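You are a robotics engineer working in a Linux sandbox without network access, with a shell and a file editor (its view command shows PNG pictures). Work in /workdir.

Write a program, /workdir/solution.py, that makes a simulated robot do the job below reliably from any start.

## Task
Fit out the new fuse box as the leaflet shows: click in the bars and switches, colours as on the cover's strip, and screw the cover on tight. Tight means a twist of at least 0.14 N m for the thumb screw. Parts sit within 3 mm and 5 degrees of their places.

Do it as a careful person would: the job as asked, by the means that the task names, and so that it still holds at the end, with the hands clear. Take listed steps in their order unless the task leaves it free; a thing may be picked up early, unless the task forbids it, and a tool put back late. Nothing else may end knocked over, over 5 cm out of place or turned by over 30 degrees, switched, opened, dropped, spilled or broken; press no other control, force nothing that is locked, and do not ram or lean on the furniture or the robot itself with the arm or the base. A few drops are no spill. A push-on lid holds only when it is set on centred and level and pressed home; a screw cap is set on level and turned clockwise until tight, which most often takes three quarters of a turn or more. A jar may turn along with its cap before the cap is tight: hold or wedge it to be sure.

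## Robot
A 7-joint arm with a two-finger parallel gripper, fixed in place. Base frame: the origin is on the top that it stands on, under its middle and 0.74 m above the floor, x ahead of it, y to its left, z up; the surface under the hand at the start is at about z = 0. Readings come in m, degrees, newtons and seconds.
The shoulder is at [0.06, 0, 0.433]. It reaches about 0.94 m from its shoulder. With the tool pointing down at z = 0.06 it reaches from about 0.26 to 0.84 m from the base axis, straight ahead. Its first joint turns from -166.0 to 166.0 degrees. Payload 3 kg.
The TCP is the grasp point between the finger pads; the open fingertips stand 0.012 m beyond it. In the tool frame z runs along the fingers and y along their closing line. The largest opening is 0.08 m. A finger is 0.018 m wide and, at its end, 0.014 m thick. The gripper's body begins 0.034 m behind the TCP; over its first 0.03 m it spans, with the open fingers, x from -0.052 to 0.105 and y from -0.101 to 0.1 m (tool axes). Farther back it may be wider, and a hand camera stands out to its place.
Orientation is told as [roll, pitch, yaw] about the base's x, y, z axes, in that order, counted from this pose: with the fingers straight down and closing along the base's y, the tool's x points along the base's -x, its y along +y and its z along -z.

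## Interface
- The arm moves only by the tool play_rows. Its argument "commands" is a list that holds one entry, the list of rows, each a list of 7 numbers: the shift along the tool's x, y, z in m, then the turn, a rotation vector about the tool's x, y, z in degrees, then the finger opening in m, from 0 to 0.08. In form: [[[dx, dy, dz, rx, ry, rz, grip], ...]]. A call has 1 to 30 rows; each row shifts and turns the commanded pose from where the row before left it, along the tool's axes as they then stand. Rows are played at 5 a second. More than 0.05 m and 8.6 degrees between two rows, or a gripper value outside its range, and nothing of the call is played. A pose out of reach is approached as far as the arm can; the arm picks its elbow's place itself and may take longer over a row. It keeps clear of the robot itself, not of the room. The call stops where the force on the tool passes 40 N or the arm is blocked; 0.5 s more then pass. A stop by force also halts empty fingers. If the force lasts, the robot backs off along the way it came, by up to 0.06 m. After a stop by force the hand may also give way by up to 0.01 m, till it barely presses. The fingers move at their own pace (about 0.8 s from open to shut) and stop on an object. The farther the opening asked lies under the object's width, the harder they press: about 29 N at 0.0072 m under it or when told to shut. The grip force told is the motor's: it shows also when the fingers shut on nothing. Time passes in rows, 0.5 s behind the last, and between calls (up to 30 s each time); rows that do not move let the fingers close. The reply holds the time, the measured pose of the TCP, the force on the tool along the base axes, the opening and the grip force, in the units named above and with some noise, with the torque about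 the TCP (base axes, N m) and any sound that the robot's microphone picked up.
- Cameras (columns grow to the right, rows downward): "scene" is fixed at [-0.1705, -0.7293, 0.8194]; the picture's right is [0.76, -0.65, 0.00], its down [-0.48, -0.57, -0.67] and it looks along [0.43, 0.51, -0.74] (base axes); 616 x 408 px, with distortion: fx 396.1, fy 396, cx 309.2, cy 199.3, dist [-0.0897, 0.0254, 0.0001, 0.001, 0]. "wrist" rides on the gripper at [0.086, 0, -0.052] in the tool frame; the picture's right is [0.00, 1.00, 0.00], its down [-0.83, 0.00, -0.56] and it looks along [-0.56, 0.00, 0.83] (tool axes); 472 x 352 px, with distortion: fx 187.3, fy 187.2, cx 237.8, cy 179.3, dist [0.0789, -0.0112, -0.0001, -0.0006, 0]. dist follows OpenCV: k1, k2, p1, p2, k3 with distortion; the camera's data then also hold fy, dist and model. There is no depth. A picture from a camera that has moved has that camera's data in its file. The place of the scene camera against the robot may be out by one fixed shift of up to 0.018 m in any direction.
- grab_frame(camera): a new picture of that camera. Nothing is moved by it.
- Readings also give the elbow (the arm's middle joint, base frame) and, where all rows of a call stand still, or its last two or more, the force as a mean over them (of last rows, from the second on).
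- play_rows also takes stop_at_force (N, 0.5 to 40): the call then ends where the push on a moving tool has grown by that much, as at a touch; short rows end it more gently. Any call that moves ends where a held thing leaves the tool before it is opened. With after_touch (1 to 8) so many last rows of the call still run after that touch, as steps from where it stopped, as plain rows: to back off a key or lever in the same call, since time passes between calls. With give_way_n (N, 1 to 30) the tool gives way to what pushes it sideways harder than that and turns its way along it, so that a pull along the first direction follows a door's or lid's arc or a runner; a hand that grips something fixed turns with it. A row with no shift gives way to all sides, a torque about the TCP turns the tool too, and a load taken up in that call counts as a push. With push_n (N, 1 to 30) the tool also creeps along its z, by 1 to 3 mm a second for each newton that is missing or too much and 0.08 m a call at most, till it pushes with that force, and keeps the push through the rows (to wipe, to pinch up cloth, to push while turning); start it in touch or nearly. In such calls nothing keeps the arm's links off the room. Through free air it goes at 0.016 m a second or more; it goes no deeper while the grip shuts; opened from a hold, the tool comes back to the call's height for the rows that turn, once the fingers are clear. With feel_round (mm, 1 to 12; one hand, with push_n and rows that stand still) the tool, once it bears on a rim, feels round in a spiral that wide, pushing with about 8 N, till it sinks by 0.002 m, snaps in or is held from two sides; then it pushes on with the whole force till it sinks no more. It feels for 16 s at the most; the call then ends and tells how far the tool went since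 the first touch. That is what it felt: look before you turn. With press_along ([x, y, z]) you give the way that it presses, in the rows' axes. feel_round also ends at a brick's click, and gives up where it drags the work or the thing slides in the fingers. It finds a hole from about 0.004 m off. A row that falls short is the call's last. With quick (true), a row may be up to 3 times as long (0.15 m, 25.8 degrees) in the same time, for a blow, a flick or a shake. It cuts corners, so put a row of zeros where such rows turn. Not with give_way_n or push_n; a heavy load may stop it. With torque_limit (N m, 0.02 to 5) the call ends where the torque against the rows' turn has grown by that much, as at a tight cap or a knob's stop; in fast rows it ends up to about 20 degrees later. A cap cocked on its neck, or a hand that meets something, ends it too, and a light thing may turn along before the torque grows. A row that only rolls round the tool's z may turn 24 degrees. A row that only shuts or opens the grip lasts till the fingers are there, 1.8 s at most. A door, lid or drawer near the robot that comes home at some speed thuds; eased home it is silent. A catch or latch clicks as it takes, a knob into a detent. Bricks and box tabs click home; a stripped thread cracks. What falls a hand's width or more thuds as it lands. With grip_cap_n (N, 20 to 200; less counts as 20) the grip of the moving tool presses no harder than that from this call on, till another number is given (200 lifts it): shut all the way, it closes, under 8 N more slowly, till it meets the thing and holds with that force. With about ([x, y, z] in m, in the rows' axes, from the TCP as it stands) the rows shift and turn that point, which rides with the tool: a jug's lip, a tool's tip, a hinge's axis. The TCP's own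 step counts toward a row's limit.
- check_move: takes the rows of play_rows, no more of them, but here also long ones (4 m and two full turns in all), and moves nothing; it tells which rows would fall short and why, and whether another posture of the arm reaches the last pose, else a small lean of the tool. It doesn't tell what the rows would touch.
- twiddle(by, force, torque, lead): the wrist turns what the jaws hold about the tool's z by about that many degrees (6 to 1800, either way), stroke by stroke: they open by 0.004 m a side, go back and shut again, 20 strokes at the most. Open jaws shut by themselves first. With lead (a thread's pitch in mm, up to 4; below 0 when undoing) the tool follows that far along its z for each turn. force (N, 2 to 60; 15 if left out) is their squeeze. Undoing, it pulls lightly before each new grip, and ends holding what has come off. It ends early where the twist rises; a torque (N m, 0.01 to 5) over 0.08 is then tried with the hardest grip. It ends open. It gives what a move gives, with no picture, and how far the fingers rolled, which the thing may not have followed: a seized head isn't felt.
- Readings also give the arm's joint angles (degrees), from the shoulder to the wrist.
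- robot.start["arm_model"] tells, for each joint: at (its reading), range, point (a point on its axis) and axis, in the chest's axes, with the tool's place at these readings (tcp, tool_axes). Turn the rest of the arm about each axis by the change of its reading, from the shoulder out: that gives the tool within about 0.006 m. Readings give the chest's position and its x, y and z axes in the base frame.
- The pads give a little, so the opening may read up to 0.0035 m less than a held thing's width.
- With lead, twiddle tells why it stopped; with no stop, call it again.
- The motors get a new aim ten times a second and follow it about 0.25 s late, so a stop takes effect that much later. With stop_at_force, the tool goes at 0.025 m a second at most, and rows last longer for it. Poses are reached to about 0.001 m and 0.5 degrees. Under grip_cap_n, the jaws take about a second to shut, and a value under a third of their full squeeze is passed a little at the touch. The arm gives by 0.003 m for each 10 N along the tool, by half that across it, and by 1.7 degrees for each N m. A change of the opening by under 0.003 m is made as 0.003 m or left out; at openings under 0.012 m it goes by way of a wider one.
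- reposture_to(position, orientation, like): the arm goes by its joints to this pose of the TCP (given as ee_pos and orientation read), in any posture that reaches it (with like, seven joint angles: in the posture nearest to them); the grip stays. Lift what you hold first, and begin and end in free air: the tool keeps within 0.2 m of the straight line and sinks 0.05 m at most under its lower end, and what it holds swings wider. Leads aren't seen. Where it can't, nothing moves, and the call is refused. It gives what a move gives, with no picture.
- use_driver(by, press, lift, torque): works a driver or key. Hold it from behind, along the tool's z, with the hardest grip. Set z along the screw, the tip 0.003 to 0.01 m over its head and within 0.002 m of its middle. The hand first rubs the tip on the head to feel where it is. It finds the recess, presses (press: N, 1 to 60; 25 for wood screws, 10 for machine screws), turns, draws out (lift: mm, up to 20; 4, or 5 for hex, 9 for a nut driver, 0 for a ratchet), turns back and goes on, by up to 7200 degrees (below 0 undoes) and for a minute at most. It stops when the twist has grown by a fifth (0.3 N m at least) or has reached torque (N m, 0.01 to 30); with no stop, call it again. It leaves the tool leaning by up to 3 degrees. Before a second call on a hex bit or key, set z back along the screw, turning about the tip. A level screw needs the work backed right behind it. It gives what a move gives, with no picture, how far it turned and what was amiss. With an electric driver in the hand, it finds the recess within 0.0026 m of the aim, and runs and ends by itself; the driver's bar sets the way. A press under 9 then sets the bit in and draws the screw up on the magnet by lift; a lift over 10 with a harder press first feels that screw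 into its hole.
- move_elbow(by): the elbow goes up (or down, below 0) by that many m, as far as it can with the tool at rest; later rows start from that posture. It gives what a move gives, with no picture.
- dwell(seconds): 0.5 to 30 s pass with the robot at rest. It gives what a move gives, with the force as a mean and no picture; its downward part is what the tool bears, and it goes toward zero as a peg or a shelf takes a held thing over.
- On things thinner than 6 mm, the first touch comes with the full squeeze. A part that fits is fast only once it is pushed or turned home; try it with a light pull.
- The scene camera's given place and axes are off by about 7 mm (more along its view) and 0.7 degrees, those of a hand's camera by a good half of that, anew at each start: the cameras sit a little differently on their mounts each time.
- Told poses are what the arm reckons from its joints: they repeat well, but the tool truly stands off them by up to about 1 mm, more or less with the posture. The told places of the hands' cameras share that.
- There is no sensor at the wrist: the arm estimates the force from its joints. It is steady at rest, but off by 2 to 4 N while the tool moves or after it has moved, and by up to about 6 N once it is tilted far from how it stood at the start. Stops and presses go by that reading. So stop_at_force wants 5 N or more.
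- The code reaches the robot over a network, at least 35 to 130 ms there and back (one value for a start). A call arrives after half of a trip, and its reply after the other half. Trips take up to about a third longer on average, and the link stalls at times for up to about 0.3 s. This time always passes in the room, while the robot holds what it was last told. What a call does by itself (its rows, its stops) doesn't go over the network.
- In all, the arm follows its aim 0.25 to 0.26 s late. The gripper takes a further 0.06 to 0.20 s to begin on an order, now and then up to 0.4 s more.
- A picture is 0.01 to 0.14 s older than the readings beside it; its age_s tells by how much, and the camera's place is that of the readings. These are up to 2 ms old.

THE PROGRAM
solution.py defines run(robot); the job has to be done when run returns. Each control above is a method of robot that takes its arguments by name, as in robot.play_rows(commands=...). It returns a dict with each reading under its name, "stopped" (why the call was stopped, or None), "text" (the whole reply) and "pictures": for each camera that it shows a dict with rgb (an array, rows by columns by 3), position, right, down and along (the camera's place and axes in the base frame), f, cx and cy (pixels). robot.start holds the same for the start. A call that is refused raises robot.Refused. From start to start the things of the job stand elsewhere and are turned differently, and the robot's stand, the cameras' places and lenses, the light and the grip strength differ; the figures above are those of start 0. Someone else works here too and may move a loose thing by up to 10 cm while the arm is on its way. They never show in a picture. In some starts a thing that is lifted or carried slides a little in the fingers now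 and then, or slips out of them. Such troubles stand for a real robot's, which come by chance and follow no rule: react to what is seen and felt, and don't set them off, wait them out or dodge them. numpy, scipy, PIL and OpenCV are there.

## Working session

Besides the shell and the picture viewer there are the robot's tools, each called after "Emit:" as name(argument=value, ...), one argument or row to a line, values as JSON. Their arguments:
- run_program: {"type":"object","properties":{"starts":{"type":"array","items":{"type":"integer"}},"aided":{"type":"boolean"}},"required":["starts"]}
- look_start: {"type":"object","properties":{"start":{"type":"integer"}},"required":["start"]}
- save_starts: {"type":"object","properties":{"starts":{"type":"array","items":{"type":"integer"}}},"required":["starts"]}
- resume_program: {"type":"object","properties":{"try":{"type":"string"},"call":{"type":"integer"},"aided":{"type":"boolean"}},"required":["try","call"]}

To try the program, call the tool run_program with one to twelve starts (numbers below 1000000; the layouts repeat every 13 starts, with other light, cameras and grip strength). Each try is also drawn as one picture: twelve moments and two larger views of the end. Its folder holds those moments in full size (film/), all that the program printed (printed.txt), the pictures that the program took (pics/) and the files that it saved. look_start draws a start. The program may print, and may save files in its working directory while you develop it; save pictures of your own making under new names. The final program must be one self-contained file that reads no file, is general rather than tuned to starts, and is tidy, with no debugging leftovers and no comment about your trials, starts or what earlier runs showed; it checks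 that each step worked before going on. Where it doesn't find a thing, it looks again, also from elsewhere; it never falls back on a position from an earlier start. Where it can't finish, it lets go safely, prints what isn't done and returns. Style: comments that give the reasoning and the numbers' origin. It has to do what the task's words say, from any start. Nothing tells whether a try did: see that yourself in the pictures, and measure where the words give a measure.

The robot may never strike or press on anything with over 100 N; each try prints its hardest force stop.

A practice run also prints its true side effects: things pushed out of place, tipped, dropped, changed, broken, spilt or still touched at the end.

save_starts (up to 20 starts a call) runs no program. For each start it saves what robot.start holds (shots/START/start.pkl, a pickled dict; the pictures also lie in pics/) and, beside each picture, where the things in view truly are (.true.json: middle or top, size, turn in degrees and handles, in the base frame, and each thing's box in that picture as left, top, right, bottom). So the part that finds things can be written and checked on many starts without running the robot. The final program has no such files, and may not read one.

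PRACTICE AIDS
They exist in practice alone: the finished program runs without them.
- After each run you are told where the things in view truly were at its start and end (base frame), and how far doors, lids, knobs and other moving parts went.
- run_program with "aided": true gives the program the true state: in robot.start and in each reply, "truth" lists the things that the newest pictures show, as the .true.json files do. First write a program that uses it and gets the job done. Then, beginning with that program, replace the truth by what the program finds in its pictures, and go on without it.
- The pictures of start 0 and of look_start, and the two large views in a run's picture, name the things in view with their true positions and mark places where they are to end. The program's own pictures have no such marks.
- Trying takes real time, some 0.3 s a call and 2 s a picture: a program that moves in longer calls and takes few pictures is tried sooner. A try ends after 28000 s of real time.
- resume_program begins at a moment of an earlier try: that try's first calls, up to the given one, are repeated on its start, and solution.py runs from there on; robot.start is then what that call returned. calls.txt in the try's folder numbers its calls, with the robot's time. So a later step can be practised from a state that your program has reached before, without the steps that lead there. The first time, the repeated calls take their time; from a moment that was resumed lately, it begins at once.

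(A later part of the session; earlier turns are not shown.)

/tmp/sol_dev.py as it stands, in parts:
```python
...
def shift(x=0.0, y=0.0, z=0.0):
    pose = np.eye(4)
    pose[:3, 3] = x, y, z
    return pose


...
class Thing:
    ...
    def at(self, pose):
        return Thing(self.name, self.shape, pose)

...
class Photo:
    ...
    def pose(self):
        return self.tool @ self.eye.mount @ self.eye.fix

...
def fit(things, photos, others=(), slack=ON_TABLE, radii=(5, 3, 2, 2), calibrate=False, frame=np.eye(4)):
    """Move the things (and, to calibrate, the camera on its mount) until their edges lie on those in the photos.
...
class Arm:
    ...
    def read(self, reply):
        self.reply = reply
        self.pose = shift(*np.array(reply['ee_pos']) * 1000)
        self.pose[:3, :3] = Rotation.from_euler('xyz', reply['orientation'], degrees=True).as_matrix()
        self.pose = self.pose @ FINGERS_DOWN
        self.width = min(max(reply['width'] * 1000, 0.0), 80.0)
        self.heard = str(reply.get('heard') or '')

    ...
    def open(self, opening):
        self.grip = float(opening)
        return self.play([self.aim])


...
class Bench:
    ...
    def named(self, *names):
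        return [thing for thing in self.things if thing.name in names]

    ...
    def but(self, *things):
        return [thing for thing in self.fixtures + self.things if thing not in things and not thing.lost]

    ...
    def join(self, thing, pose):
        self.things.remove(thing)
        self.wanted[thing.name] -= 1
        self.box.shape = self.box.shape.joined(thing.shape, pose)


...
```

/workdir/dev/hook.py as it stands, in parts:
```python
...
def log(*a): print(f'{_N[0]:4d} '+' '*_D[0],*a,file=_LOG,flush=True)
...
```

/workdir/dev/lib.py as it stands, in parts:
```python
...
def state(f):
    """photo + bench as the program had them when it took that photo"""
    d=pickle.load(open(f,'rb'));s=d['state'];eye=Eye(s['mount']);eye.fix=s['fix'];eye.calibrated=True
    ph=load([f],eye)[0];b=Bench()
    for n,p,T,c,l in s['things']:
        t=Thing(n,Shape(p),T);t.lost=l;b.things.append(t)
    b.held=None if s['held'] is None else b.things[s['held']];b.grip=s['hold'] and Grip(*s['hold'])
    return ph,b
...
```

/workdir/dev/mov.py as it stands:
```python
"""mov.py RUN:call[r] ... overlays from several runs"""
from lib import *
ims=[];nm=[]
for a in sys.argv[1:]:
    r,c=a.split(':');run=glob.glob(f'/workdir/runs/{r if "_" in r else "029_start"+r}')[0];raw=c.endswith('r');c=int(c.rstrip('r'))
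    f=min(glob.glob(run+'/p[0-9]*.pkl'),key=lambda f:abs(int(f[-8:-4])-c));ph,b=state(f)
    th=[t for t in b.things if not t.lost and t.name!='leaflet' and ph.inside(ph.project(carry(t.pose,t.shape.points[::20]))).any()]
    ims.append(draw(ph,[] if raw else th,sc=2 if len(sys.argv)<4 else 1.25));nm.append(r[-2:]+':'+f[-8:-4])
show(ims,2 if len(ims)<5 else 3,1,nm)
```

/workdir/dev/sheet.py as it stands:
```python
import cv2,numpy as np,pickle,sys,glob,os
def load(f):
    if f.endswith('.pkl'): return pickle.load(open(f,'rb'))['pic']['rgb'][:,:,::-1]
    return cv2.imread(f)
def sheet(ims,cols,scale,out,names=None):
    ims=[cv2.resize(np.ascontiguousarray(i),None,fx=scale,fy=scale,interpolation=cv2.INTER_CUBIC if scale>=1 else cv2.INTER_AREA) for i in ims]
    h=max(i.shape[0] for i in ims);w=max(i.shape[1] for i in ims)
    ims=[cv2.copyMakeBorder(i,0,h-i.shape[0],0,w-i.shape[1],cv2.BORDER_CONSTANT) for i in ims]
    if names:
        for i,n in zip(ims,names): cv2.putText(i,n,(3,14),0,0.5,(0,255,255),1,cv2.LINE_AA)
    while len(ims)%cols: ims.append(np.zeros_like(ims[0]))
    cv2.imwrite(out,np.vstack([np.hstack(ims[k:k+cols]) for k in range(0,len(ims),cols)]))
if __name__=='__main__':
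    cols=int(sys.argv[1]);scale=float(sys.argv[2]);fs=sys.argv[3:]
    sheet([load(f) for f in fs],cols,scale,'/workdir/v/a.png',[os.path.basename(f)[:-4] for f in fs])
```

View /workdir/v/a.png

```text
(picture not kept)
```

```bash
cd /workdir; cat src/c_vision.py
```

```text
# ------------------------------------------------------------------ pictures

class Eye:
    """What all wrist pictures share: the camera's told mount and the correction found for it."""

    def __init__(self, mount):
        self.mount, self.fix, self.calibrated = mount, np.eye(4), False


def camera_pose(picture):
    pose = shift(*np.array(picture['position']) * 1000)
    pose[:3, :3] = Rotation.from_matrix(np.array([picture[k] for k in ('right', 'down', 'along')]).T).as_matrix()
    return pose


class Photo:
    """A wrist picture, scaled so that white is about 1 in each colour."""

    def __init__(self, picture, eye, tcp, opening):
        # The camera's told place strays from the tool's by up to 1 mm with the posture. Moves count from
        # the tool's, so that is used, with the camera's axes, which are told more finely.
        self.eye, self.tool = eye, camera_pose(picture) @ inverse(eye.mount)
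        self.tool[:3, 3] = tcp
        self.focal = np.array([picture['f'], picture.get('fy', picture['f'])])
        self.centre = np.array([picture['cx'], picture['cy']])
        self.lens = np.array(picture.get('dist', np.zeros(5)))[:4]
        # Drawn a little too large, the fingers also cover the blur round their outline.
        self.fingers = Thing('fingers', finger_shape(round(opening), 1.2), self.tool)
        rgb = np.asarray(picture['rgb'], np.float32)
        self.size = np.array(rgb.shape[1::-1])
        # The fingers and the kit are white, so the brightest unclipped pixels give the light's colour.
        pixels = cv2.blur(rgb, (3, 3))[::2, ::2].reshape(-1, 3)
        darkest = np.where(pixels.max(1) < 250, pixels.min(1), 0)
        self.image = rgb / np.median(pixels[darkest >= np.percentile(darkest, 96)], 0).clip(1)

    @property
    def pose(self):
        return self.tool @ self.eye.mount @ self.eye.fix

    def project(self, points):
        local = carry(inverse(self.pose), points)
        x, y = (local[..., k] / np.maximum(local[..., 2], 1e-3) for k in (0, 1))
        r2 = np.minimum(x * x + y * y, 4)
        k1, k2, p1, p2 = self.lens
        radial = 1 + k1 * r2 + k2 * r2 * r2
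        return self.centre + self.focal * np.stack([x * radial + 2 * p1 * x * y + p2 * (r2 + 2 * x * x),
                                                    y * radial + 2 * p2 * x * y + p1 * (r2 + 2 * y * y)], -1)

    def inside(self, pixels, border=3):
        return ((pixels > border) & (pixels < self.size - 1 - border)).all(-1)

    def free_of(self, things):
        """A mask of the pixels that neither the fingers nor these things cover."""
        mask = np.ones(self.image.shape[:2], np.float32)
        for thing in (self.fingers, *things):
            for corners in thing.shape.corners:
                points = carry(thing.pose, corners)
                ahead = carry(inverse(self.pose), points)[:, 2] > 5
                if ahead.sum() > 2:
                    pixels = self.project(points[ahead]).clip(-3000, 3000)
                    cv2.fillConvexPoly(mask, cv2.convexHull(np.round(pixels).astype(np.int32)), 0)
        return mask

    def sample(self, pixels, image=None):
        pixels = pixels.astype(np.float32)
        return cv2.remap(self.image if image is None else image, pixels[..., 0], pixels[..., 1],
                         cv2.INTER_CUBIC, borderMode=cv2.BORDER_REPLICATE)


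def hue(rgb):
    """Colours with their brightness taken out."""
    level = rgb.mean(-1, keepdims=True).clip(0)
    return (rgb - level) / (level + .12)


def render(origin, rays, things):
    """Distance, expected colour, surface normal and index of the thing (-1: the table) along each ray."""
    depth = origin[2] / np.maximum(-rays[:, 2], 1e-3) + 5
    colour, normal = np.tile(TONES['table'], (len(rays), 1)), np.tile((0., 0., 1.), (len(rays), 1))
    which = np.full(len(rays), -1)
    for index, thing in enumerate(things):
        offset = thing.middle - origin
        close = np.nonzero(offset @ offset - np.maximum(rays @ offset, 0) ** 2 < thing.shape.radius ** 2 + 1)[0]
        if len(close):
            reach, plane = thing.shape.trace(carry(inverse(thing.pose), origin), rays[close] @ thing.pose[:3, :3])
            nearer = reach < depth[close]
            hit, plane = close[nearer], plane[nearer]
            depth[hit], which[hit] = reach[nearer], index
            normal[hit] = thing.shape.normals[plane] @ thing.pose[:3, :3].T
            # The light comes from above: sides show about 70 % as bright as tops.
            colour[hit] = thing.shape.tones[plane] * (.7 + .3 * normal[hit, 2:].clip(0))
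    return depth, colour, normal, which


class Outline:
    """The edge points of a thing that a photo should show, and how the colour changes across each."""

    def __init__(self, photo, thing, others, spacing=3.0):
        self.photo, self.thing = photo, thing
        shape, origin = thing.shape, photo.pose[:3, 3]
        points, tangents = carry(thing.pose, shape.points), shape.tangents @ thing.pose[:3, :3].T
        pixels = photo.project(points)
        stretch = np.linalg.norm(photo.project(points + tangents) - pixels, axis=1)
        stride = np.maximum(1, np.round(spacing / shape.step / np.maximum(stretch, .05)))
        keep = np.nonzero(photo.inside(pixels, 5) & (shape.ranks % stride == 0) & (stretch > .1))[0]
        points, tangents = points[keep], tangents[keep]
        reach = np.linalg.norm(points - origin, axis=1)
        rays = unit(points - origin)
        # One ray to the edge itself and one most of a pixel to either side of it.
        across = unit(np.cross(rays, tangents))
        aside = across * .7 / photo.focal[0]
        depth, colour, normal, which = (part.reshape(3, len(keep), *part.shape[1:]) for part in render(
            origin, unit(np.concatenate([rays, rays - aside, rays + aside])), [thing, photo.fingers, *others]))
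        change = colour[2] - colour[1]
        plain = (abs(change).max(1) < .05) & ((normal[1] * normal[2]).sum(1) > .8) & (abs(depth[1] - depth[2]) < 4 + reach / 80)
        blocked = (depth[0] < reach - .8) | ((which != 0) & (depth < reach)).any(0) | (which == 1).any(0)
        good = ~plain & ~blocked & (which[1:] == 0).any(0)
        self.points, self.tangents = shape.points[keep[good]], shape.tangents[keep[good]]
        # A shadow keeps the hue but can outweigh a small step in brightness.
        step = np.log(colour[2].mean(1) / colour[1].mean(1))[:, None]
        self.across, self.change = across[good], (hue(colour[2]) - hue(colour[1]) + .3 * (step - step.clip(-.35, .35)))[good]
        # Between like colours only shading marks an edge, and it may go either way.
        tones = colour / (.7 + .3 * normal[..., 2:].clip(0))
        self.strong = (np.linalg.norm([tones[2] - tones[1], change], axis=2).min(0) > .27 * tones[1:].mean((0, 2)) + .05)[good]

    def match(self, radius):
        """Look for each edge within radius pixels along its normal."""
        photo, pose = self.photo, self.thing.pose
        points = carry(pose, self.points)
        pixels = photo.project(points)
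        along = unit(photo.project(points + self.tangents @ pose[:3, :3].T) - pixels)
        self.normals = along[:, ::-1] * (1, -1)
        self.normals *= np.sign(((photo.project(points + self.across) - pixels) * self.normals).sum(1))[:, None]
        steps = np.arange(-radius - 2.5, radius + 2.51, .5)
        line = pixels[:, None] + steps[:, None] * self.normals[:, None]
        profile = sum(photo.sample(line + k * along[:, None]) for k in (-1, 0, 1)) / 3
        # The lens blurs light, not pixel values; squaring undoes the gamma that would shift each edge.
        level = profile.mean((1, 2), keepdims=True)
        light, hues = (profile ** 2).mean(2, keepdims=True) / (2 * level * (level + .3) + .01), hue(profile)
        # The camera blurs hue more than brightness, so hue is compared over three pixels, brightness over one.
        fine = light[:, 4:-2] - light[:, 2:-4]
        slope = fine + .5 * (hues[:, 6:] - hues[:, :-6])
        wanted = (slope * unit(self.change)[:, None]).sum(2)
        slope = np.where(self.strong[:, None], wanted + np.minimum(wanted, abs(fine[..., 0])), np.linalg.norm(slope, axis=2))
        before, peak, after, steps = slope[:, :-2], slope[:, 1:-1], slope[:, 2:], steps[4:-4]
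        merit = np.where((peak >= before) & (peak > after), peak * np.exp(-.5 * (steps / (.6 * radius)) ** 2), -1)
        best = np.arange(len(points)), merit.argmax(1)
        before, peak, after = before[best], peak[best], after[best]
        self.offsets = steps[best[1]] + .25 * (before - after) / np.minimum(before - 2 * peak + after, -1e-6)
        self.found = (merit[best] > 0) & (peak > .03)
        self.weights = self.found * np.where(self.strong, 1, .4) * np.clip(peak / .15, 0, 1)
        self.targets = pixels + self.offsets[:, None] * self.normals

    def equations(self):
        """Misses in pixels and their rates of change with the thing's and the camera's six motions."""
        photo, pose = self.photo, self.thing.pose
        points = carry(pose, self.points)
        pixels = photo.project(points)
        pull = np.stack([((photo.project(points + step) - pixels) * self.normals).sum(1) * 10
                         for step in np.eye(3) / 10], 1)
        rates = [np.c_[push, np.radians(np.cross(local, push))] for push, local in (
            (pull @ pose[:3, :3], self.points), (-pull @ photo.pose[:3, :3], carry(inverse(photo.pose), points)))]
        return ((pixels - self.targets) * self.normals).sum(1), *rates


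# How far each of a thing's six motions (mm and degrees, in the base frame) is expected to be off.
ON_TABLE = (30, 30, .02, .02, .02, 15)


def fit(things, photos, others=(), slack=ON_TABLE, radii=(5, 3, 2, 2), calibrate=False, frame=np.eye(4)):
    """Move the things (and, to calibrate, the camera on its mount) until their edges lie on those in the photos.

    slack counts along the axes of frame. Returns for each thing the share of its clear edges
    that was found within a pixel, and their number."""
    eye, count = photos[0].eye, len(things)
    homes = [thing.pose for thing in things]
    stiffness = np.r_[np.tile(1 / np.array(slack, float) ** 2, count), np.array([8., 8, 8, 1, 1, 1]) ** -2 if calibrate else [1e9] * 6]
    axes = [np.kron(np.eye(2), home[:3, :3].T @ frame[:3, :3]) for home in homes]
    start, state = eye.fix, np.zeros(6 * count + 6)
    for index, radius in enumerate(radii):
        if index in (0, len(radii) // 2):
            outlines = [(k, Outline(photo, thing, [t for t in (*things, *others) if t is not thing]))
                        for k, thing in enumerate(things) for photo in photos
                        if photo.inside(photo.project(carry(thing.pose, thing.shape.points[::20]))).any()]
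            outlines = [(k, outline) for k, outline in outlines if len(outline.points)]
        for _, outline in outlines:
            outline.match(radius)
        for _ in range(3):
            matrix, vector = np.diag(stiffness), stiffness * state
            for k, outline in outlines:
                miss, own, camera = outline.equations()
                rates = np.c_[own @ axes[k], camera]
                # Neighbouring points err alike, so each counts as good to about a pixel only.
                weights = outline.weights / (1 + (miss / max(.4, radius / 4)) ** 2)
                slots = np.r_[6 * k:6 * k + 6, 6 * count:6 * count + 6]
                matrix[np.ix_(slots, slots)] += rates.T @ (rates * weights[:, None])
                vector[slots] += rates.T @ (miss * weights)
            state -= np.linalg.solve(matrix, vector)
            for k, thing in enumerate(things):
                thing.pose = homes[k] @ untwist(axes[k] @ state[6 * k:6 * k + 6])
            if calibrate:
                eye.fix = start @ untwist(state[-6:])
    hits, totals = np.zeros(count), np.zeros(count)
    for k, outline in outlines:
        outline.match(2)
        hits[k] += (outline.strong & outline.found & (abs(outline.offsets) < 1)).sum()
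        totals[k] += outline.strong.sum()
    return hits / np.maximum(totals, 1), totals


def shade(rgb):
    """Colours as brightness and two hue numbers, weighted so that a shadow changes them little."""
    level = rgb.mean(-1).clip(0) + .15
    return np.stack([.4 * np.log(level), (rgb[..., 0] - rgb[..., 1]) / level, (rgb[..., 1] - rgb[..., 2]) / level], -1)


def affinity(rgb, tone):
    """1 for the tone, 0 for the table's colour and for others as far from it."""
    wanted = shade(np.array(TONES[tone]) * .9)
    return (1.2 - np.linalg.norm(shade(rgb) - wanted, axis=-1)
            / np.linalg.norm(shade(np.array(TONES['table']) * .9) - wanted)).clip(0, 1)


def colours_of(thing, tone, photos, others):
    """The colours that each photo shows where the thing should have this tone."""
    steps = np.arange(-thing.shape.radius, thing.shape.radius, max(1.5, thing.shape.radius / 30))
    found = []
    for photo in photos:
        origin = photo.pose[:3, 3]
        right = unit(np.cross(thing.middle - origin, photo.pose[:3, 1]))
        points = thing.middle + steps[:, None, None] * unit(np.cross(thing.middle - origin, right)) + steps[:, None] * right
        pixels = photo.project(points)
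        inside = photo.inside(pixels)
        if inside.any():
            _, colour, _, which = render(origin, unit(points[inside] - origin), [thing, photo.fingers, *others])
            chosen = (which == 0) & (abs(unit(colour) - unit(np.array(TONES[tone]))).max(1) < 1e-4)
            if chosen.sum() > 8:
                found.append(photo.sample(pixels)[inside][chosen])
    return found


def hue_cost(samples, tone):
    """How badly the colours seen fit a tone. Glare adds white, so the most colourful view counts."""
    def tint(rgb):
        return np.stack([rgb[..., 0] - rgb[..., 1], rgb[..., 1] - rgb[..., 2]], -1) / (rgb.mean(-1, keepdims=True) + .2)
    seen = max((tint(colours).mean(0) for colours in samples), key=np.linalg.norm, default=np.zeros(2))
    strength = min(np.linalg.norm(seen) / .25, 1)
    if tone == 'black':
        return strength
    return (1 - strength) * .7 + min(strength * np.linalg.norm(unit(seen) - unit(tint(np.array(TONES[tone])))), 1.2)


def square_grid(centre, count, cell, z):
    steps = np.arange(-count, count + 1) * cell
    x, y = np.meshgrid(centre[0] + steps, centre[1] + steps)
    return np.stack([x, y, np.full_like(x, z)], -1)


def traits(rgb, tone):
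    """Three numbers for each pixel: how like the tone it is, and the direction of any edge through it.

    Directions are doubled, so an edge reads the same whichever side the shadow darkens."""
    rgb = np.float32(rgb)
    across, down = (cv2.Sobel(shade(cv2.GaussianBlur(rgb, (0, 0), .6)) * np.float32((1.6, 1, 1)), -1, *order, scale=1 / 8) for order in ((1, 0), (0, 1)))
    xx, yy, xy = ((a * b).sum(-1) for a, b in ((across, across), (down, down), (across, down)))
    strength = xx + yy + .05 ** 2
    return cv2.GaussianBlur(np.float32(np.stack([.6 * affinity(rgb, tone), (xx - yy) / strength, 2 * xy / strength], -1)), (0, 0), 1)


class Finder:
    """Looks for a model at every turn about z: photos are laid flat at its height and correlated with it as drawn."""

    def __init__(self, model, photos, others):
        self.model, self.tone = model, model.shape.tone
        # Standing upright, the kit's parts look nearly the same after half a turn.
        self.yaws = range(0, 180 if model.pose[2, 2] > .99 else 360, 10)
        points = carry(model.pose, model.shape.points)
        self.level = min(.75 * points[:, 2].max(), 52) if points[:, 2].max() < 150 else 0
        self.extent = np.linalg.norm(points[points[:, 2] < 100, :2], axis=1).max() + 20
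        self.cell = float(np.clip(self.extent / 22, 3, 9))
        self.layers = [(photo, photo.free_of(others), cv2.GaussianBlur(photo.image, (0, 0), self.cell / 6))
                       for photo in photos]

    def peaks(self, centre, reach):
        """Scores and poses of the best matches within reach of centre."""
        half, span = math.ceil(self.extent / self.cell) + 2, math.ceil(reach / self.cell)
        grid, patch = (square_grid(centre, count, self.cell, self.level) for count in (half + span, half))
        views = []
        for photo, mask, image in self.layers:
            pixels = photo.project(grid)
            free = cv2.erode(np.float32(photo.sample(pixels, mask) * photo.inside(pixels) > .5), np.ones((3, 3)))
            origin = photo.pose[:3, 3]
            steepness = -unit(grid[half + span, half + span] - origin)[2]
            if free.mean() * steepness > .08:
                views.append((free.mean() * steepness ** 2, origin, free, free[..., None] * traits(photo.sample(pixels, image), self.tone)))
        views = sorted(views, key=lambda view: -view[0])[:3]
        # A tile without the tone, or without edges, holds nothing.
        if not any(((seen[..., 0] > .2) & (np.hypot(seen[..., 1], seen[..., 2]) > .3))[half // 2:-half // 2, half // 2:-half // 2].sum() > 15
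                   for *_, seen in views):
            return []

        def slide(image, kernel):
            return cv2.matchTemplate(image, kernel, cv2.TM_CCORR)

        best, best_yaw = np.zeros((2, 2 * span + 1, 2 * span + 1))
        for yaw in self.yaws:
            thing = self.model.at(upright(*centre[:2], yaw) @ self.model.pose)
            joint = seen_spread = drawn_spread = whole = 0
            for _, origin, free, seen in views:
                _, colour, _, which = render(origin, unit(patch - origin).reshape(-1, 3), [thing])
                drawn = traits(colour.reshape(patch.shape) * .9, self.tone)
                # Only a band along the model's edges counts; its plain faces may bear print.
                rim = np.minimum(*(cv2.dilate(np.float32(part), np.ones((5, 5))) for part in (
                    (which == 0).reshape(patch.shape[:2]), np.hypot(drawn[..., 1], drawn[..., 2]) > .1)))
                drawn[..., 0] -= (drawn[..., 0] * rim).sum() / max(rim.sum(), 1)
                drawn *= rim[..., None]
                count, power = slide(free, rim) + 1e-3, (drawn * drawn).sum(-1)
                total = slide(seen[..., 0].copy(), rim)
                joint += slide(seen, drawn) - total * slide(free, drawn[..., 0].copy()) / count
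                seen_spread += slide((seen * seen).sum(-1), rim) - total * total / count + .02 * count
                drawn_spread += slide(free, power)
                whole = max(whole, power.sum())
            # The added share of one whole view keeps a glimpse of a corner from scoring high.
            score = joint / np.sqrt(seen_spread.clip(1e-3) * (drawn_spread.clip(0) + .3 * whole + 1e-3))
            best_yaw[score > best] = yaw
            best = np.maximum(best, score)
        rows, columns = np.nonzero((best == cv2.dilate(best, np.ones((5, 5)))) & (best > .25))
        return [(best[r, c], upright(*grid[r + half, c + half, :2], best_yaw[r, c]) @ self.model.pose)
                for r, c in zip(rows, columns)]

    def search(self, centre, reach):
        """The same over a wide area, tile by tile, since the view of a thing changes with its place."""
        tile = min(reach, 1.4 * self.extent)
        steps = np.arange(-round(reach / tile / 2 - .01), round(reach / tile / 2 - .01) + 1) * 2 * tile
        found = [peak for x in steps for y in steps if math.hypot(x, y) < reach + tile
                 for peak in self.peaks((centre[0] + x, centre[1] + y), tile)]
        return sorted(found, key=lambda peak: -peak[0])
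```

```bash
cd /workdir/dev; export OMP_NUM_THREADS=1; cat > t53.py <<'EOF'
from lib import *
import re
for run in sorted(glob.glob('/workdir/runs/02[57]_*')+glob.glob('/workdir/runs/031_*')):
    L=open(run+'/log.txt').read().split('\n');out=[]
    for i,l in enumerate(L):
        if ' grasp busbar' in l and len(out)<2:
            c=next((int(m.split()[0]) for m in L[i:i+8] if m.endswith('photo')),None)
            if c is None: continue
            ph,b=state(f'{run}/p{c:04d}.pkl');t=b.named('busbar')[0];r=[]
            for x in (-18,0,18):
                m=t.at(t.pose@shift(x));(s,),(n,)=fit([m],[ph],b.but(t),(5,5,.02,.02,.02,4),(8,5,3,2,2));r.append(f'{s:.2f}/{n:.0f}')
            out.append(f'{c}: '+' '.join(r))
    print(run[-11:],' | '.join(out))
EOF
python t53.py; cd ..; dev/lg 031_start57 200 | grep -n "slipped" 
```

```text
025_start26 181: 0.72/235 0.84/240 0.70/246 | 423: 0.73/238 0.86/242 0.76/243
025_start27 152: 0.76/238 0.87/253 0.75/251
025_start28 123: 0.78/195 0.89/209 0.79/211
025_start29 133: 0.75/207 0.83/201 0.75/222 | 142: 0.73/206 0.87/203 0.74/220
025_start30 87: 0.82/231 0.92/246 0.81/243 | 134: 0.82/237 0.94/251 0.81/250
025_start31 
025_start32 234: 0.82/224 0.95/239 0.83/237
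025_start33 101: 0.80/234 0.92/226 0.80/215 | 347: 0.81/224 0.92/234 0.80/238
025_start34 101: 0.83/226 0.95/238 0.82/235 | 302: 0.78/227 0.90/240 0.79/238
025_start35 85: 0.83/235 0.95/247 0.86/242 | 224: 0.77/231 0.89/245 0.79/245
025_start36 131: 0.81/231 0.93/219 0.91/199 | 345: 0.84/230 0.96/245 0.84/245
025_start37 138: 0.82/226 0.93/242 0.81/240
027_start38 
027_start39 205: 0.78/184 0.94/199 0.79/200 | 437: 0.78/184 0.91/199 0.78/199
027_start40 157: 0.81/193 0.92/205 0.80/206 | 307: 0.77/224 0.89/235 0.79/233
027_start41 
027_start42 137: 0.80/223 0.89/236 0.73/234 | 307: 0.73/222 0.85/234 0.71/234
027_start43 85: 0.84/213 0.97/226 0.81/227 | 227: 0.83/214 0.93/226 0.79/227
027_start44 277: 0.79/253 0.92/231 0.85/216 | 277: 0.79/253 0.92/231 0.85/216
027_start45 292: 0.74/239 0.86/243 0.76/229
027_start46 132: 0.81/208 0.94/203 0.84/193 | 278: 0.82/224 0.96/240 0.83/237
027_start47 102: 0.83/198 0.97/205 0.80/210 | 248: 0.79/229 0.89/235 0.76/238
027_start48 137: 0.71/222 0.84/231 0.72/239 | 312: 0.74/217 0.88/231 0.77/228
027_start49 134: 0.81/225 0.94/229 0.92/211 | 152: 0.79/190 0.91/210 0.72/230
031_start50 204: 0.80/222 0.94/236 0.78/234
031_start51 147: 0.93/188 0.95/209 0.84/230 | 147: 0.93/188 0.95/209 0.84/230
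031_start52 132: 0.81/212 0.91/227 0.81/224 | 281: 0.83/212 0.92/226 0.81/224
031_start53 127: 0.80/188 0.93/201 0.81/202 | 308: 0.76/216 0.89/229 0.76/227
031_start54 131: 0.73/216 0.78/229 0.91/229 | 190: 0.74/216 0.80/229 0.94/229
031_start55 111: 0.83/225 0.93/228 0.82/213 | 297: 0.93/117 0.98/139 0.83/155
031_start56 97: 0.81/217 0.93/230 0.80/230 | 224: 0.81/214 0.91/229 0.79/229
031_start57 280: 0.80/269 0.93/254 0.82/231 | 280: 0.80/269 0.93/254 0.82/231
031_start58 259: 0.77/231 0.86/234 0.72/228
031_start59 88: 0.78/229 0.90/218 0.79/206 | 236: 0.76/211 0.88/224 0.78/223
031_start60 140: 0.80/217 0.93/230 0.81/230 | 284: 0.77/217 0.90/229 0.78/229
031_start61 101: 0.77/205 0.91/197 0.80/188 | 249: 0.78/187 0.91/201 0.78/202
283: 430 TROUBLE the breaker has slipped
```

```bash
cd /workdir; dev/lh 031_start57 360 560 190 | grep -v "bring\|^ *[0-9]* > {'saf': 9}.*w 4[0-9] $" | head -90
```

```text
 362 > {'push_n': 26} [245 -369 90] F [1, -1, -2] w 44 STOP the force on the tool passed its limit at 50 N (the readings are from after the stop); the c HEARD snap 
 363 clicked [54 0 30 -0 0 -0]
 365 === step 8 clock 654 cpu 177
 366 fit_switch [black,1,27.00]
 369 untwist [-45, 30, -33, 133, 39, 26, 11] -> [-78, 24, -5, 135, 5, 20, 35]
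 374 > {'saf': 9} [113 -500 58] F [1, -1, -0] w 60 
 375 shut 44.5
 375 grip [-2 0 58 -0 -0 0 ] w 44 q [-79, 38, -2, 130, 7, 10, 32]
 380 hold True 0.57 [-3 -1 58 -0 -0 0]
 383 hold True 0.67 [-3 -0 58 -0 -0 0]
 388 > {'push_n': 18} [248 -341 89] F [-1, 2, 17] w 44 HEARD snap 
 389 clicked [27 0 30 0 0 0]
 391 === step 9 clock 697 cpu 182
 392 fit_switch [blue,1,9.00]
 395 untwist [-82, 54, 29, 86, -32, 48, -101] -> [-61, 49, 3, 87, -3, 43, -116]
 400 > {'saf': 9} [423 -600 59 ] F [2, -2, 0] w 60 
 401 shut 44.5
 401 grip [-2 0 59 -0 0 -179] w 44 q [-61, 59, 3, 82, -4, 37, -116]
 406 hold True 0.78 [-1 0 59 -0 0 -179]
 409 hold True 0.67 [-1 0 59 -0 0 -180 ]
 415 > {'push_n': 26} [250 -324 90] F [1, -0, 0] w 44 STOP the force on the tool passed its limit at 44 N (the readings are from after the stop); the c HEARD snap 
 416 clicked [8 -0 30 0 0 0]
 418 === step 10 clock 738 cpu 186
 419 fit_switch [blue,1,-9.00]
 422 untwist [-46, 39, -27, 113, 31, 34, 7] -> [-72, 34, -1, 115, 2, 30, 26]
 427 > {'saf': 9} [222 -574 58] F [1, -0, -0] w 60 
 428 shut 44.5
 428 grip [-2 0 58 -0 -0 0] w 44 q [-71, 46, -2, 110, 3, 22, 26]
 429 > {} [222 -573 173] F [1, 0, -0] w 0 STOP the held thing left the tool; the commanded pose is now the measured one 
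 430 TROUBLE the breaker has slipped
 431 find_again breaker@[222 -576 114 0 -0 -102]
 436 pick_out breaker@[222 -576 114 0 -0 -102] [222 -576 0.]
 436 refresh breaker True [0.46, 0] moved [-4 2 0 0 0 172]
 444 untwist [-109, 49, 22, 83, -22, 51, -138] -> [-92, 46, 0, 84, -0, 49, -150]
 447 pin 3 [43 -797 33] -> None cpu 215
 452 pick_out breaker@[222 -576 114 0 -0 -102] [222 -576 0.]
 462 pin 9 [410 -828 25] -> None cpu 242
 472 pin 4 [157 -462 80] -> None cpu 257
 477 pick_out breaker@[222 -576 114 0 -0 -102] [222 -576 0.]
 480 untwist [-55, 29, -16, 116, 14, 35, -70] -> [-71, 27, -0, 117, 0, 35, -61]
 488 pin 8 [258 -570 36] -> None cpu 288
 493 pick_out breaker@[222 -576 114 0 -0 -102] [222 -576 0.]
 501 untwist [-86, 29, 15, 117, -14, 35, -141] -> [-70, 28, 0, 117, -0, 34, -150]
 504 pin 5 [261 -544 32] -> None cpu 321
 509 pick_out breaker@[222 -576 114 0 -0 -102] [432 -576 0.]
 519 pin 6 [502 -291 50] -> (array([527, -341, 55 ]), [0, -0.31, -0.94], np.float64(2.7)) cpu 345
 519 fit_switch [blue,1,-9.00]
 522 untwist [-27, 29, -27, 116, 21, 38, 17] -> [-53, 26, -1, 117, 1, 36, 30]
 527 > {'saf': 9} [399 -489 58] F [1, 0, 0] w 60 
 528 shut 44.5
 528 grip [-2 -0 58 -0 0 0] w 44 q [-53, 46, -1, 111, 2, 22, 29]
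 533 hold True 0.74 [-2 -0 58 -0 0 0]
 536 hold True 0.66 [-2 -0 58 -0 0 0]
 545 NO CLICK [-8 0 30 0 0 -0]
 548 hold True 0.67 [-3 -0 58 -0 0 0]
 551 hold True 0.43 [-2 -0 63 0 0 0]
 560 NO CLICK [-9 0 30 0 0 -0]
```

```bash
cd /workdir/dev; ls ../runs/031_start57/p04[3-9]* ../runs/031_start57/p05[0-2]* | xargs -n1 basename | tr '\n' ' '; python mov.py 031_start57:436 031_start57:477 031_start57:483r 031_start57:488r 031_start57:493r 031_start57:498r 031_start57:504r 031_start57:514r 031_start57:519r
```

```text
p0436.pkl p0441.pkl p0447.pkl p0452.pkl p0457.pkl p0462.pkl p0467.pkl p0472.pkl p0477.pkl p0483.pkl p0488.pkl p0493.pkl p0498.pkl p0504.pkl p0509.pkl p0514.pkl p0519.pkl p0525.pkl 
```

View /workdir/v/a.png

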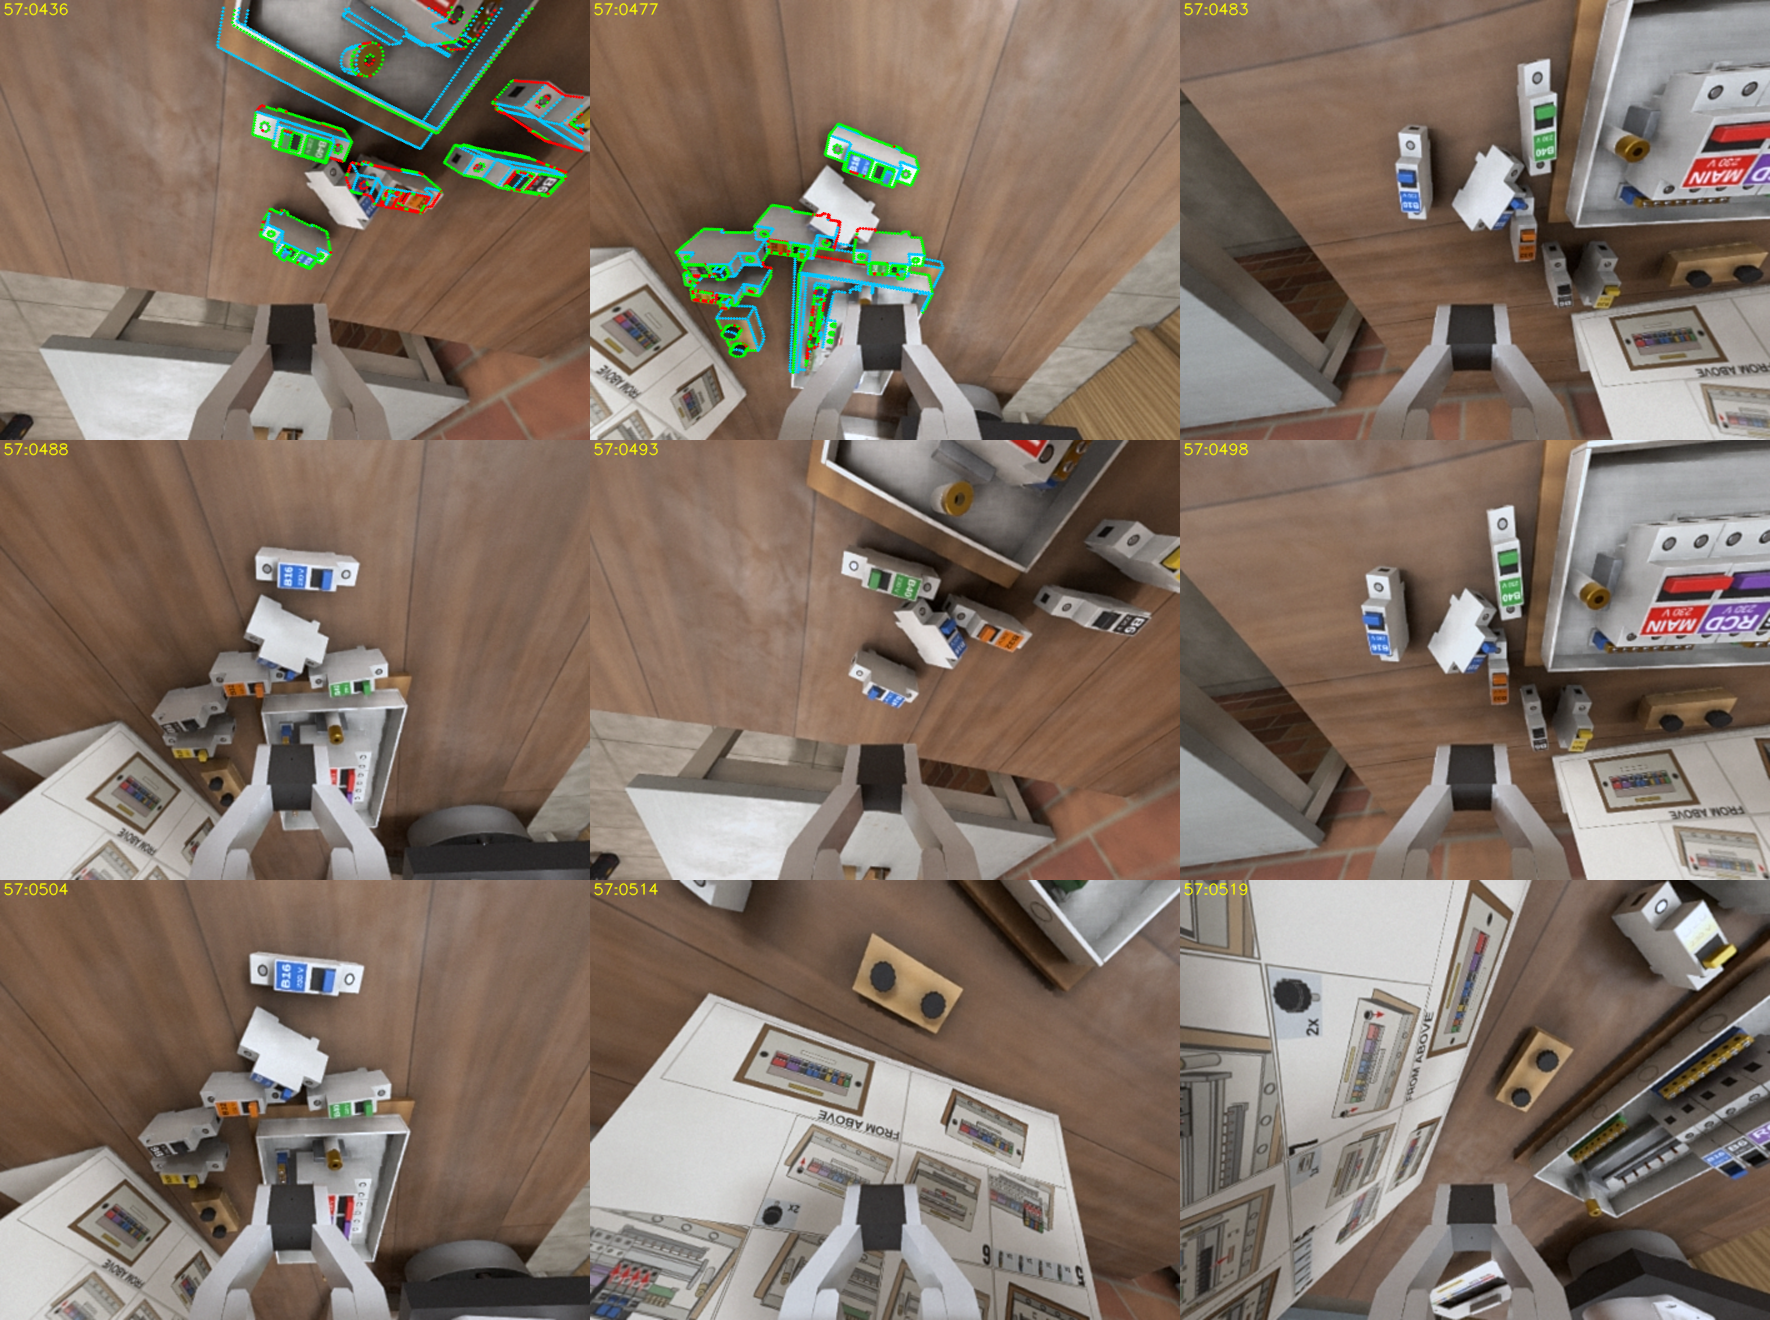

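```bash
cd /workdir/dev; ../dev/lg 031_start51 220 | awk '$1>=213 && $1<=250' | cut -c1-200; python mov.py 031_start51:216 031_start51:239 031_start51:242 031_start51:265 031_start51:480 031_start51:455
```

```text
 213 hold True [0.95, 0.96, 0.39, 0.93, 0.92, 0.4, 0.9] [-2.5 0 59 0 0.2 -0.4]
 213 refresh box True [(0.87, 495)] moved [-0.3 0.1 0 0 0 0.1]
 215 > {'saf': 9} [429.1 253.7 112.6] F [0.0, 0.7, -2.3] w 44.9 
 216 hold True [0.96, 0.96, 0.36, 0.95, 0.95, 0.25, 0.93] [-2.5 0 58.9 0 0.2 -0.3]
 216 refresh box True [(0.85, 432)] moved [0.1 0.2 0 0 0 0.1]
 217 > {'saf': 9} [429.2 253.8 99 ] F [0.3, 1.2, -0.6] w 44.9 
 219 > {'saf': 9} [430.9 253.5 96.9] F [-0.1, 1.6, -0.7] w 44.9 
 219 push_home [10,18,26]
 220 > {'push_n': 10} [431.8 253.9 94.1] F [-2.1, -0.5, 7.5] w 44.9 
 221 > {'push_n': 18} [432.2 254.2 92.8] F [-4.8, -3.8, 15.4] w 44.9 
 222 > {'push_n': 26} [432.2 253.8 89.8] F [-0.9, 2.2, -2.4] w 44.9 STOP the force on the tool passed its limit at 46 N (the readings are from after the stop); the c HEARD snap 
 223 > {'push_n': 2} [432.2 253.8 89.8] F [-1.7, 0.6, 0.9] w 44.9 
 223 clicked [91.2 -0.3 30.7 -0.2 -0.2 0.1]
 225 === step 7 clock 391.1 cpu 132
 226 fit_switch [purple,2,54.00]
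 226 grasp wide switch@[586.7 319.4 0 0 0 -9.7] 
 231 refresh box True [(0.84, 167)] moved [-0.3 -0.6 0 0 0 -0.1]
 233 > {'saf': 9} [583.9 319.4 58.3] F [0.1, 1.2, 0.6] w 60.7 
 234 shut 44.9
 234 grip [-2.3 0 58.4 -0.1 0 0.1] w 44.9 q [32.1, 48.5, -0.6, 106.9, 0.9, 24.6, 40.4]
 234 bring [54 0 30.5 0 0 0 ] -2 23
 239 hold True [0.89, 0.85, 0.37, 0.92, 0.94, 0.4, 0.84] [-2.8 0.1 58.4 -0.1 0 0 ]
 239 refresh box True [(0.86, 523)] moved [0.2 0.2 0 0 0 0 ]
 241 > {'saf': 9} [393.1 251.4 112.5] F [0.7, 0.1, -1.2] w 44.9 
 242 hold True [0.94, 0.92, 0.35, 0.94, 0.94, 0.45, 0.85] [-2.7 0.1 58.3 -0.1 0 0.2]
 242 refresh box True [(0.81, 472)] moved [0.1 0.4 0 0 0 -0.1]
 243 > {'saf': 9} [392.3 252 98.2] F [1.5, 1.1, -1.3] w 44.9 
 245 > {'saf': 9} [395.9 251.1 96.3] F [1.4, 1.5, -1.3] w 44.9 
 245 push_home [10,18,26]
 246 > {'push_n': 10} [396.1 251.5 93.6] F [-0.4, -0.3, 7.3] w 44.9 
 247 > {'push_n': 18} [396 251.5 91.8] F [-1.5, -1.0, 15.8] w 44.9 
 248 > {'push_n': 26} [396.1 251.5 89.1] F [-1.1, -5.0, 22.8] w 44.9 HEARD snap 
 249 > {'push_n': 2} [396.1 251.6 89.1] F [4.1, -0.3, 0.9] w 44.9 
 249 clicked [55.2 0.1 30.5 -0.1 -0.1 0 ]
```

View /workdir/v/a.png

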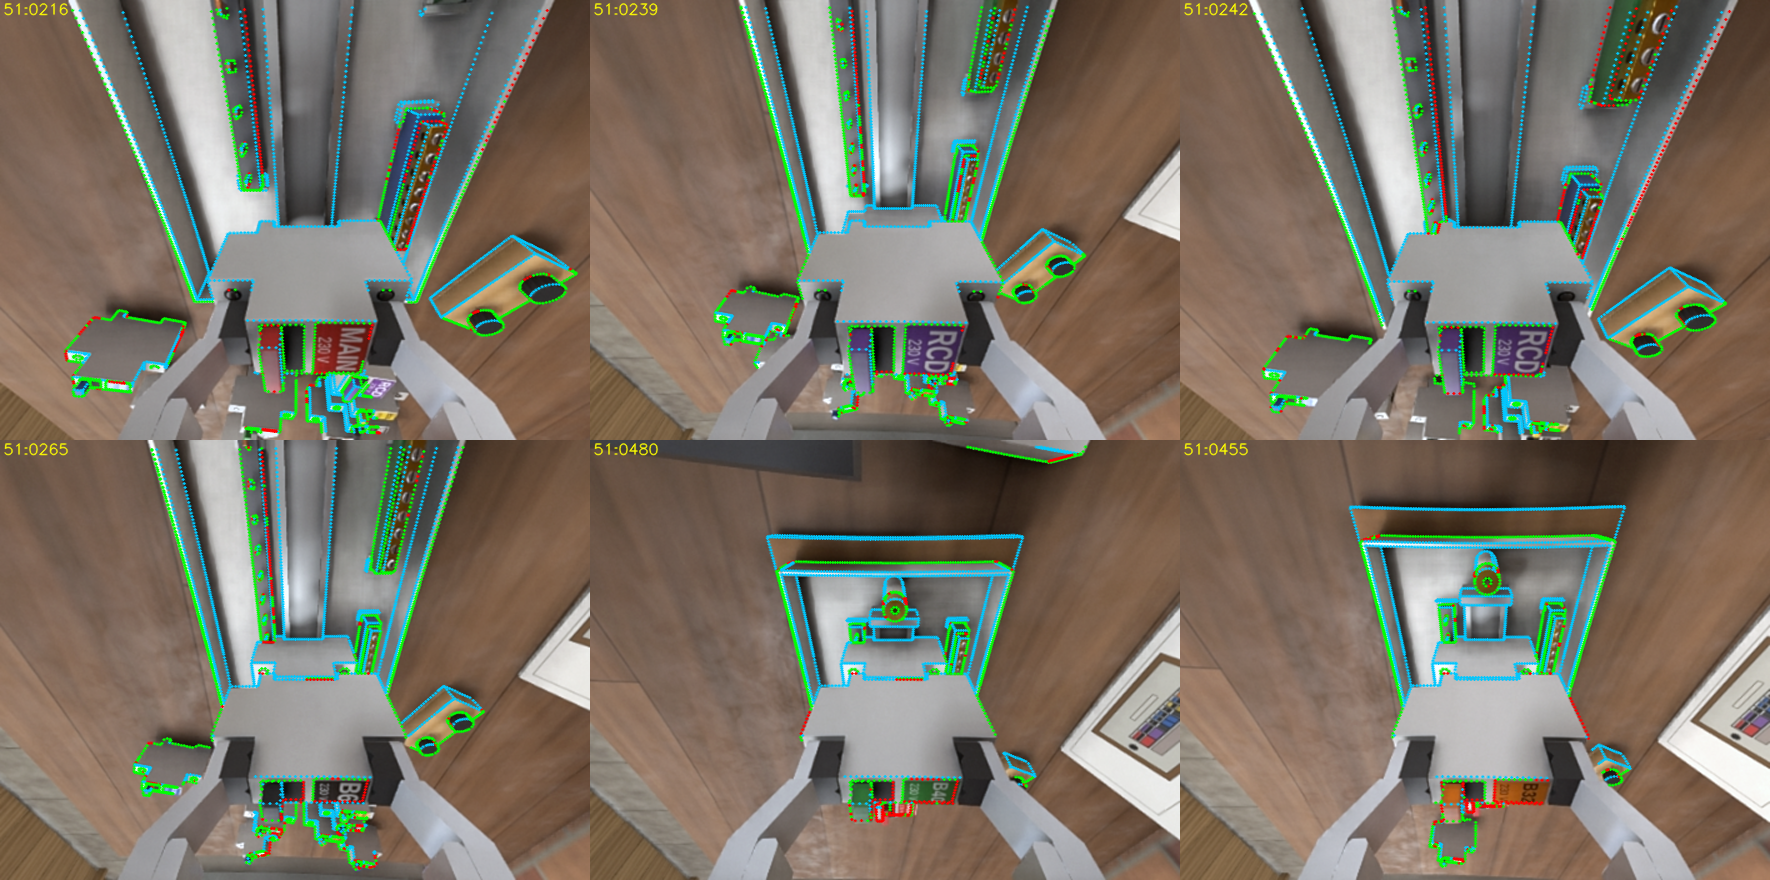

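```bash
cd /workdir; ls runs/031_start51/film; grep -c . runs/031_start51/calls.txt; grep "HEARD" runs/031_start51/log.txt | sed 's/.*HEARD//' | sort | uniq -c; cat runs/0[23]*/log.txt | grep -o "HEARD.*" | cut -c1-30| sed 's/orient.*//' | sort | uniq -c | sort -rn | head; python - <<'EOF'
import cv2,glob,numpy as np
fs=sorted(glob.glob('runs/031_start51/film/*scene*'))[6:] or sorted(glob.glob('runs/031_start51/film/*'))[6:]
ims=[cv2.resize(cv2.imread(f)[170:260,220:340],None,fx=4,fy=4,interpolation=cv2.INTER_CUBIC) for f in fs[:6]]
print(fs);cv2.imwrite('v/a.png',np.vstack([np.hstack(ims[:3]),np.hstack(ims[3:6])]))
EOF
```

```text
00_0s.png
01_63s.png
02_114s.png
03_160s.png
04_232s.png
05_294s.png
06_407s.png
07_505s.png
08_705s.png
09_983s.png
10_1106s.png
11_1230s.png
534
     11  snap 
      1  snap orientation: [-0.1, 4.2, 4.5] | ft_torque: [-0.12, -0.23, 0.1] | the tool went since the first touch: [-0.0004, -0.0004, -0.0028]
      1  snap orientation: [0.0, -0.4, 3.7] | ft_torque: [-0.02, 0.13, 0.21] | the tool went since the first touch: [-0.0002, -0.0004, -0.0008]
    463 HEARD snap 
     14 HEARD thud 
      2 HEARD pop 
['runs/031_start51/film/06_407s.png', 'runs/031_start51/film/07_505s.png', 'runs/031_start51/film/08_705s.png', 'runs/031_start51/film/09_983s.png', 'runs/031_start51/film/10_1106s.png', 'runs/031_start51/film/11_1230s.png']
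```

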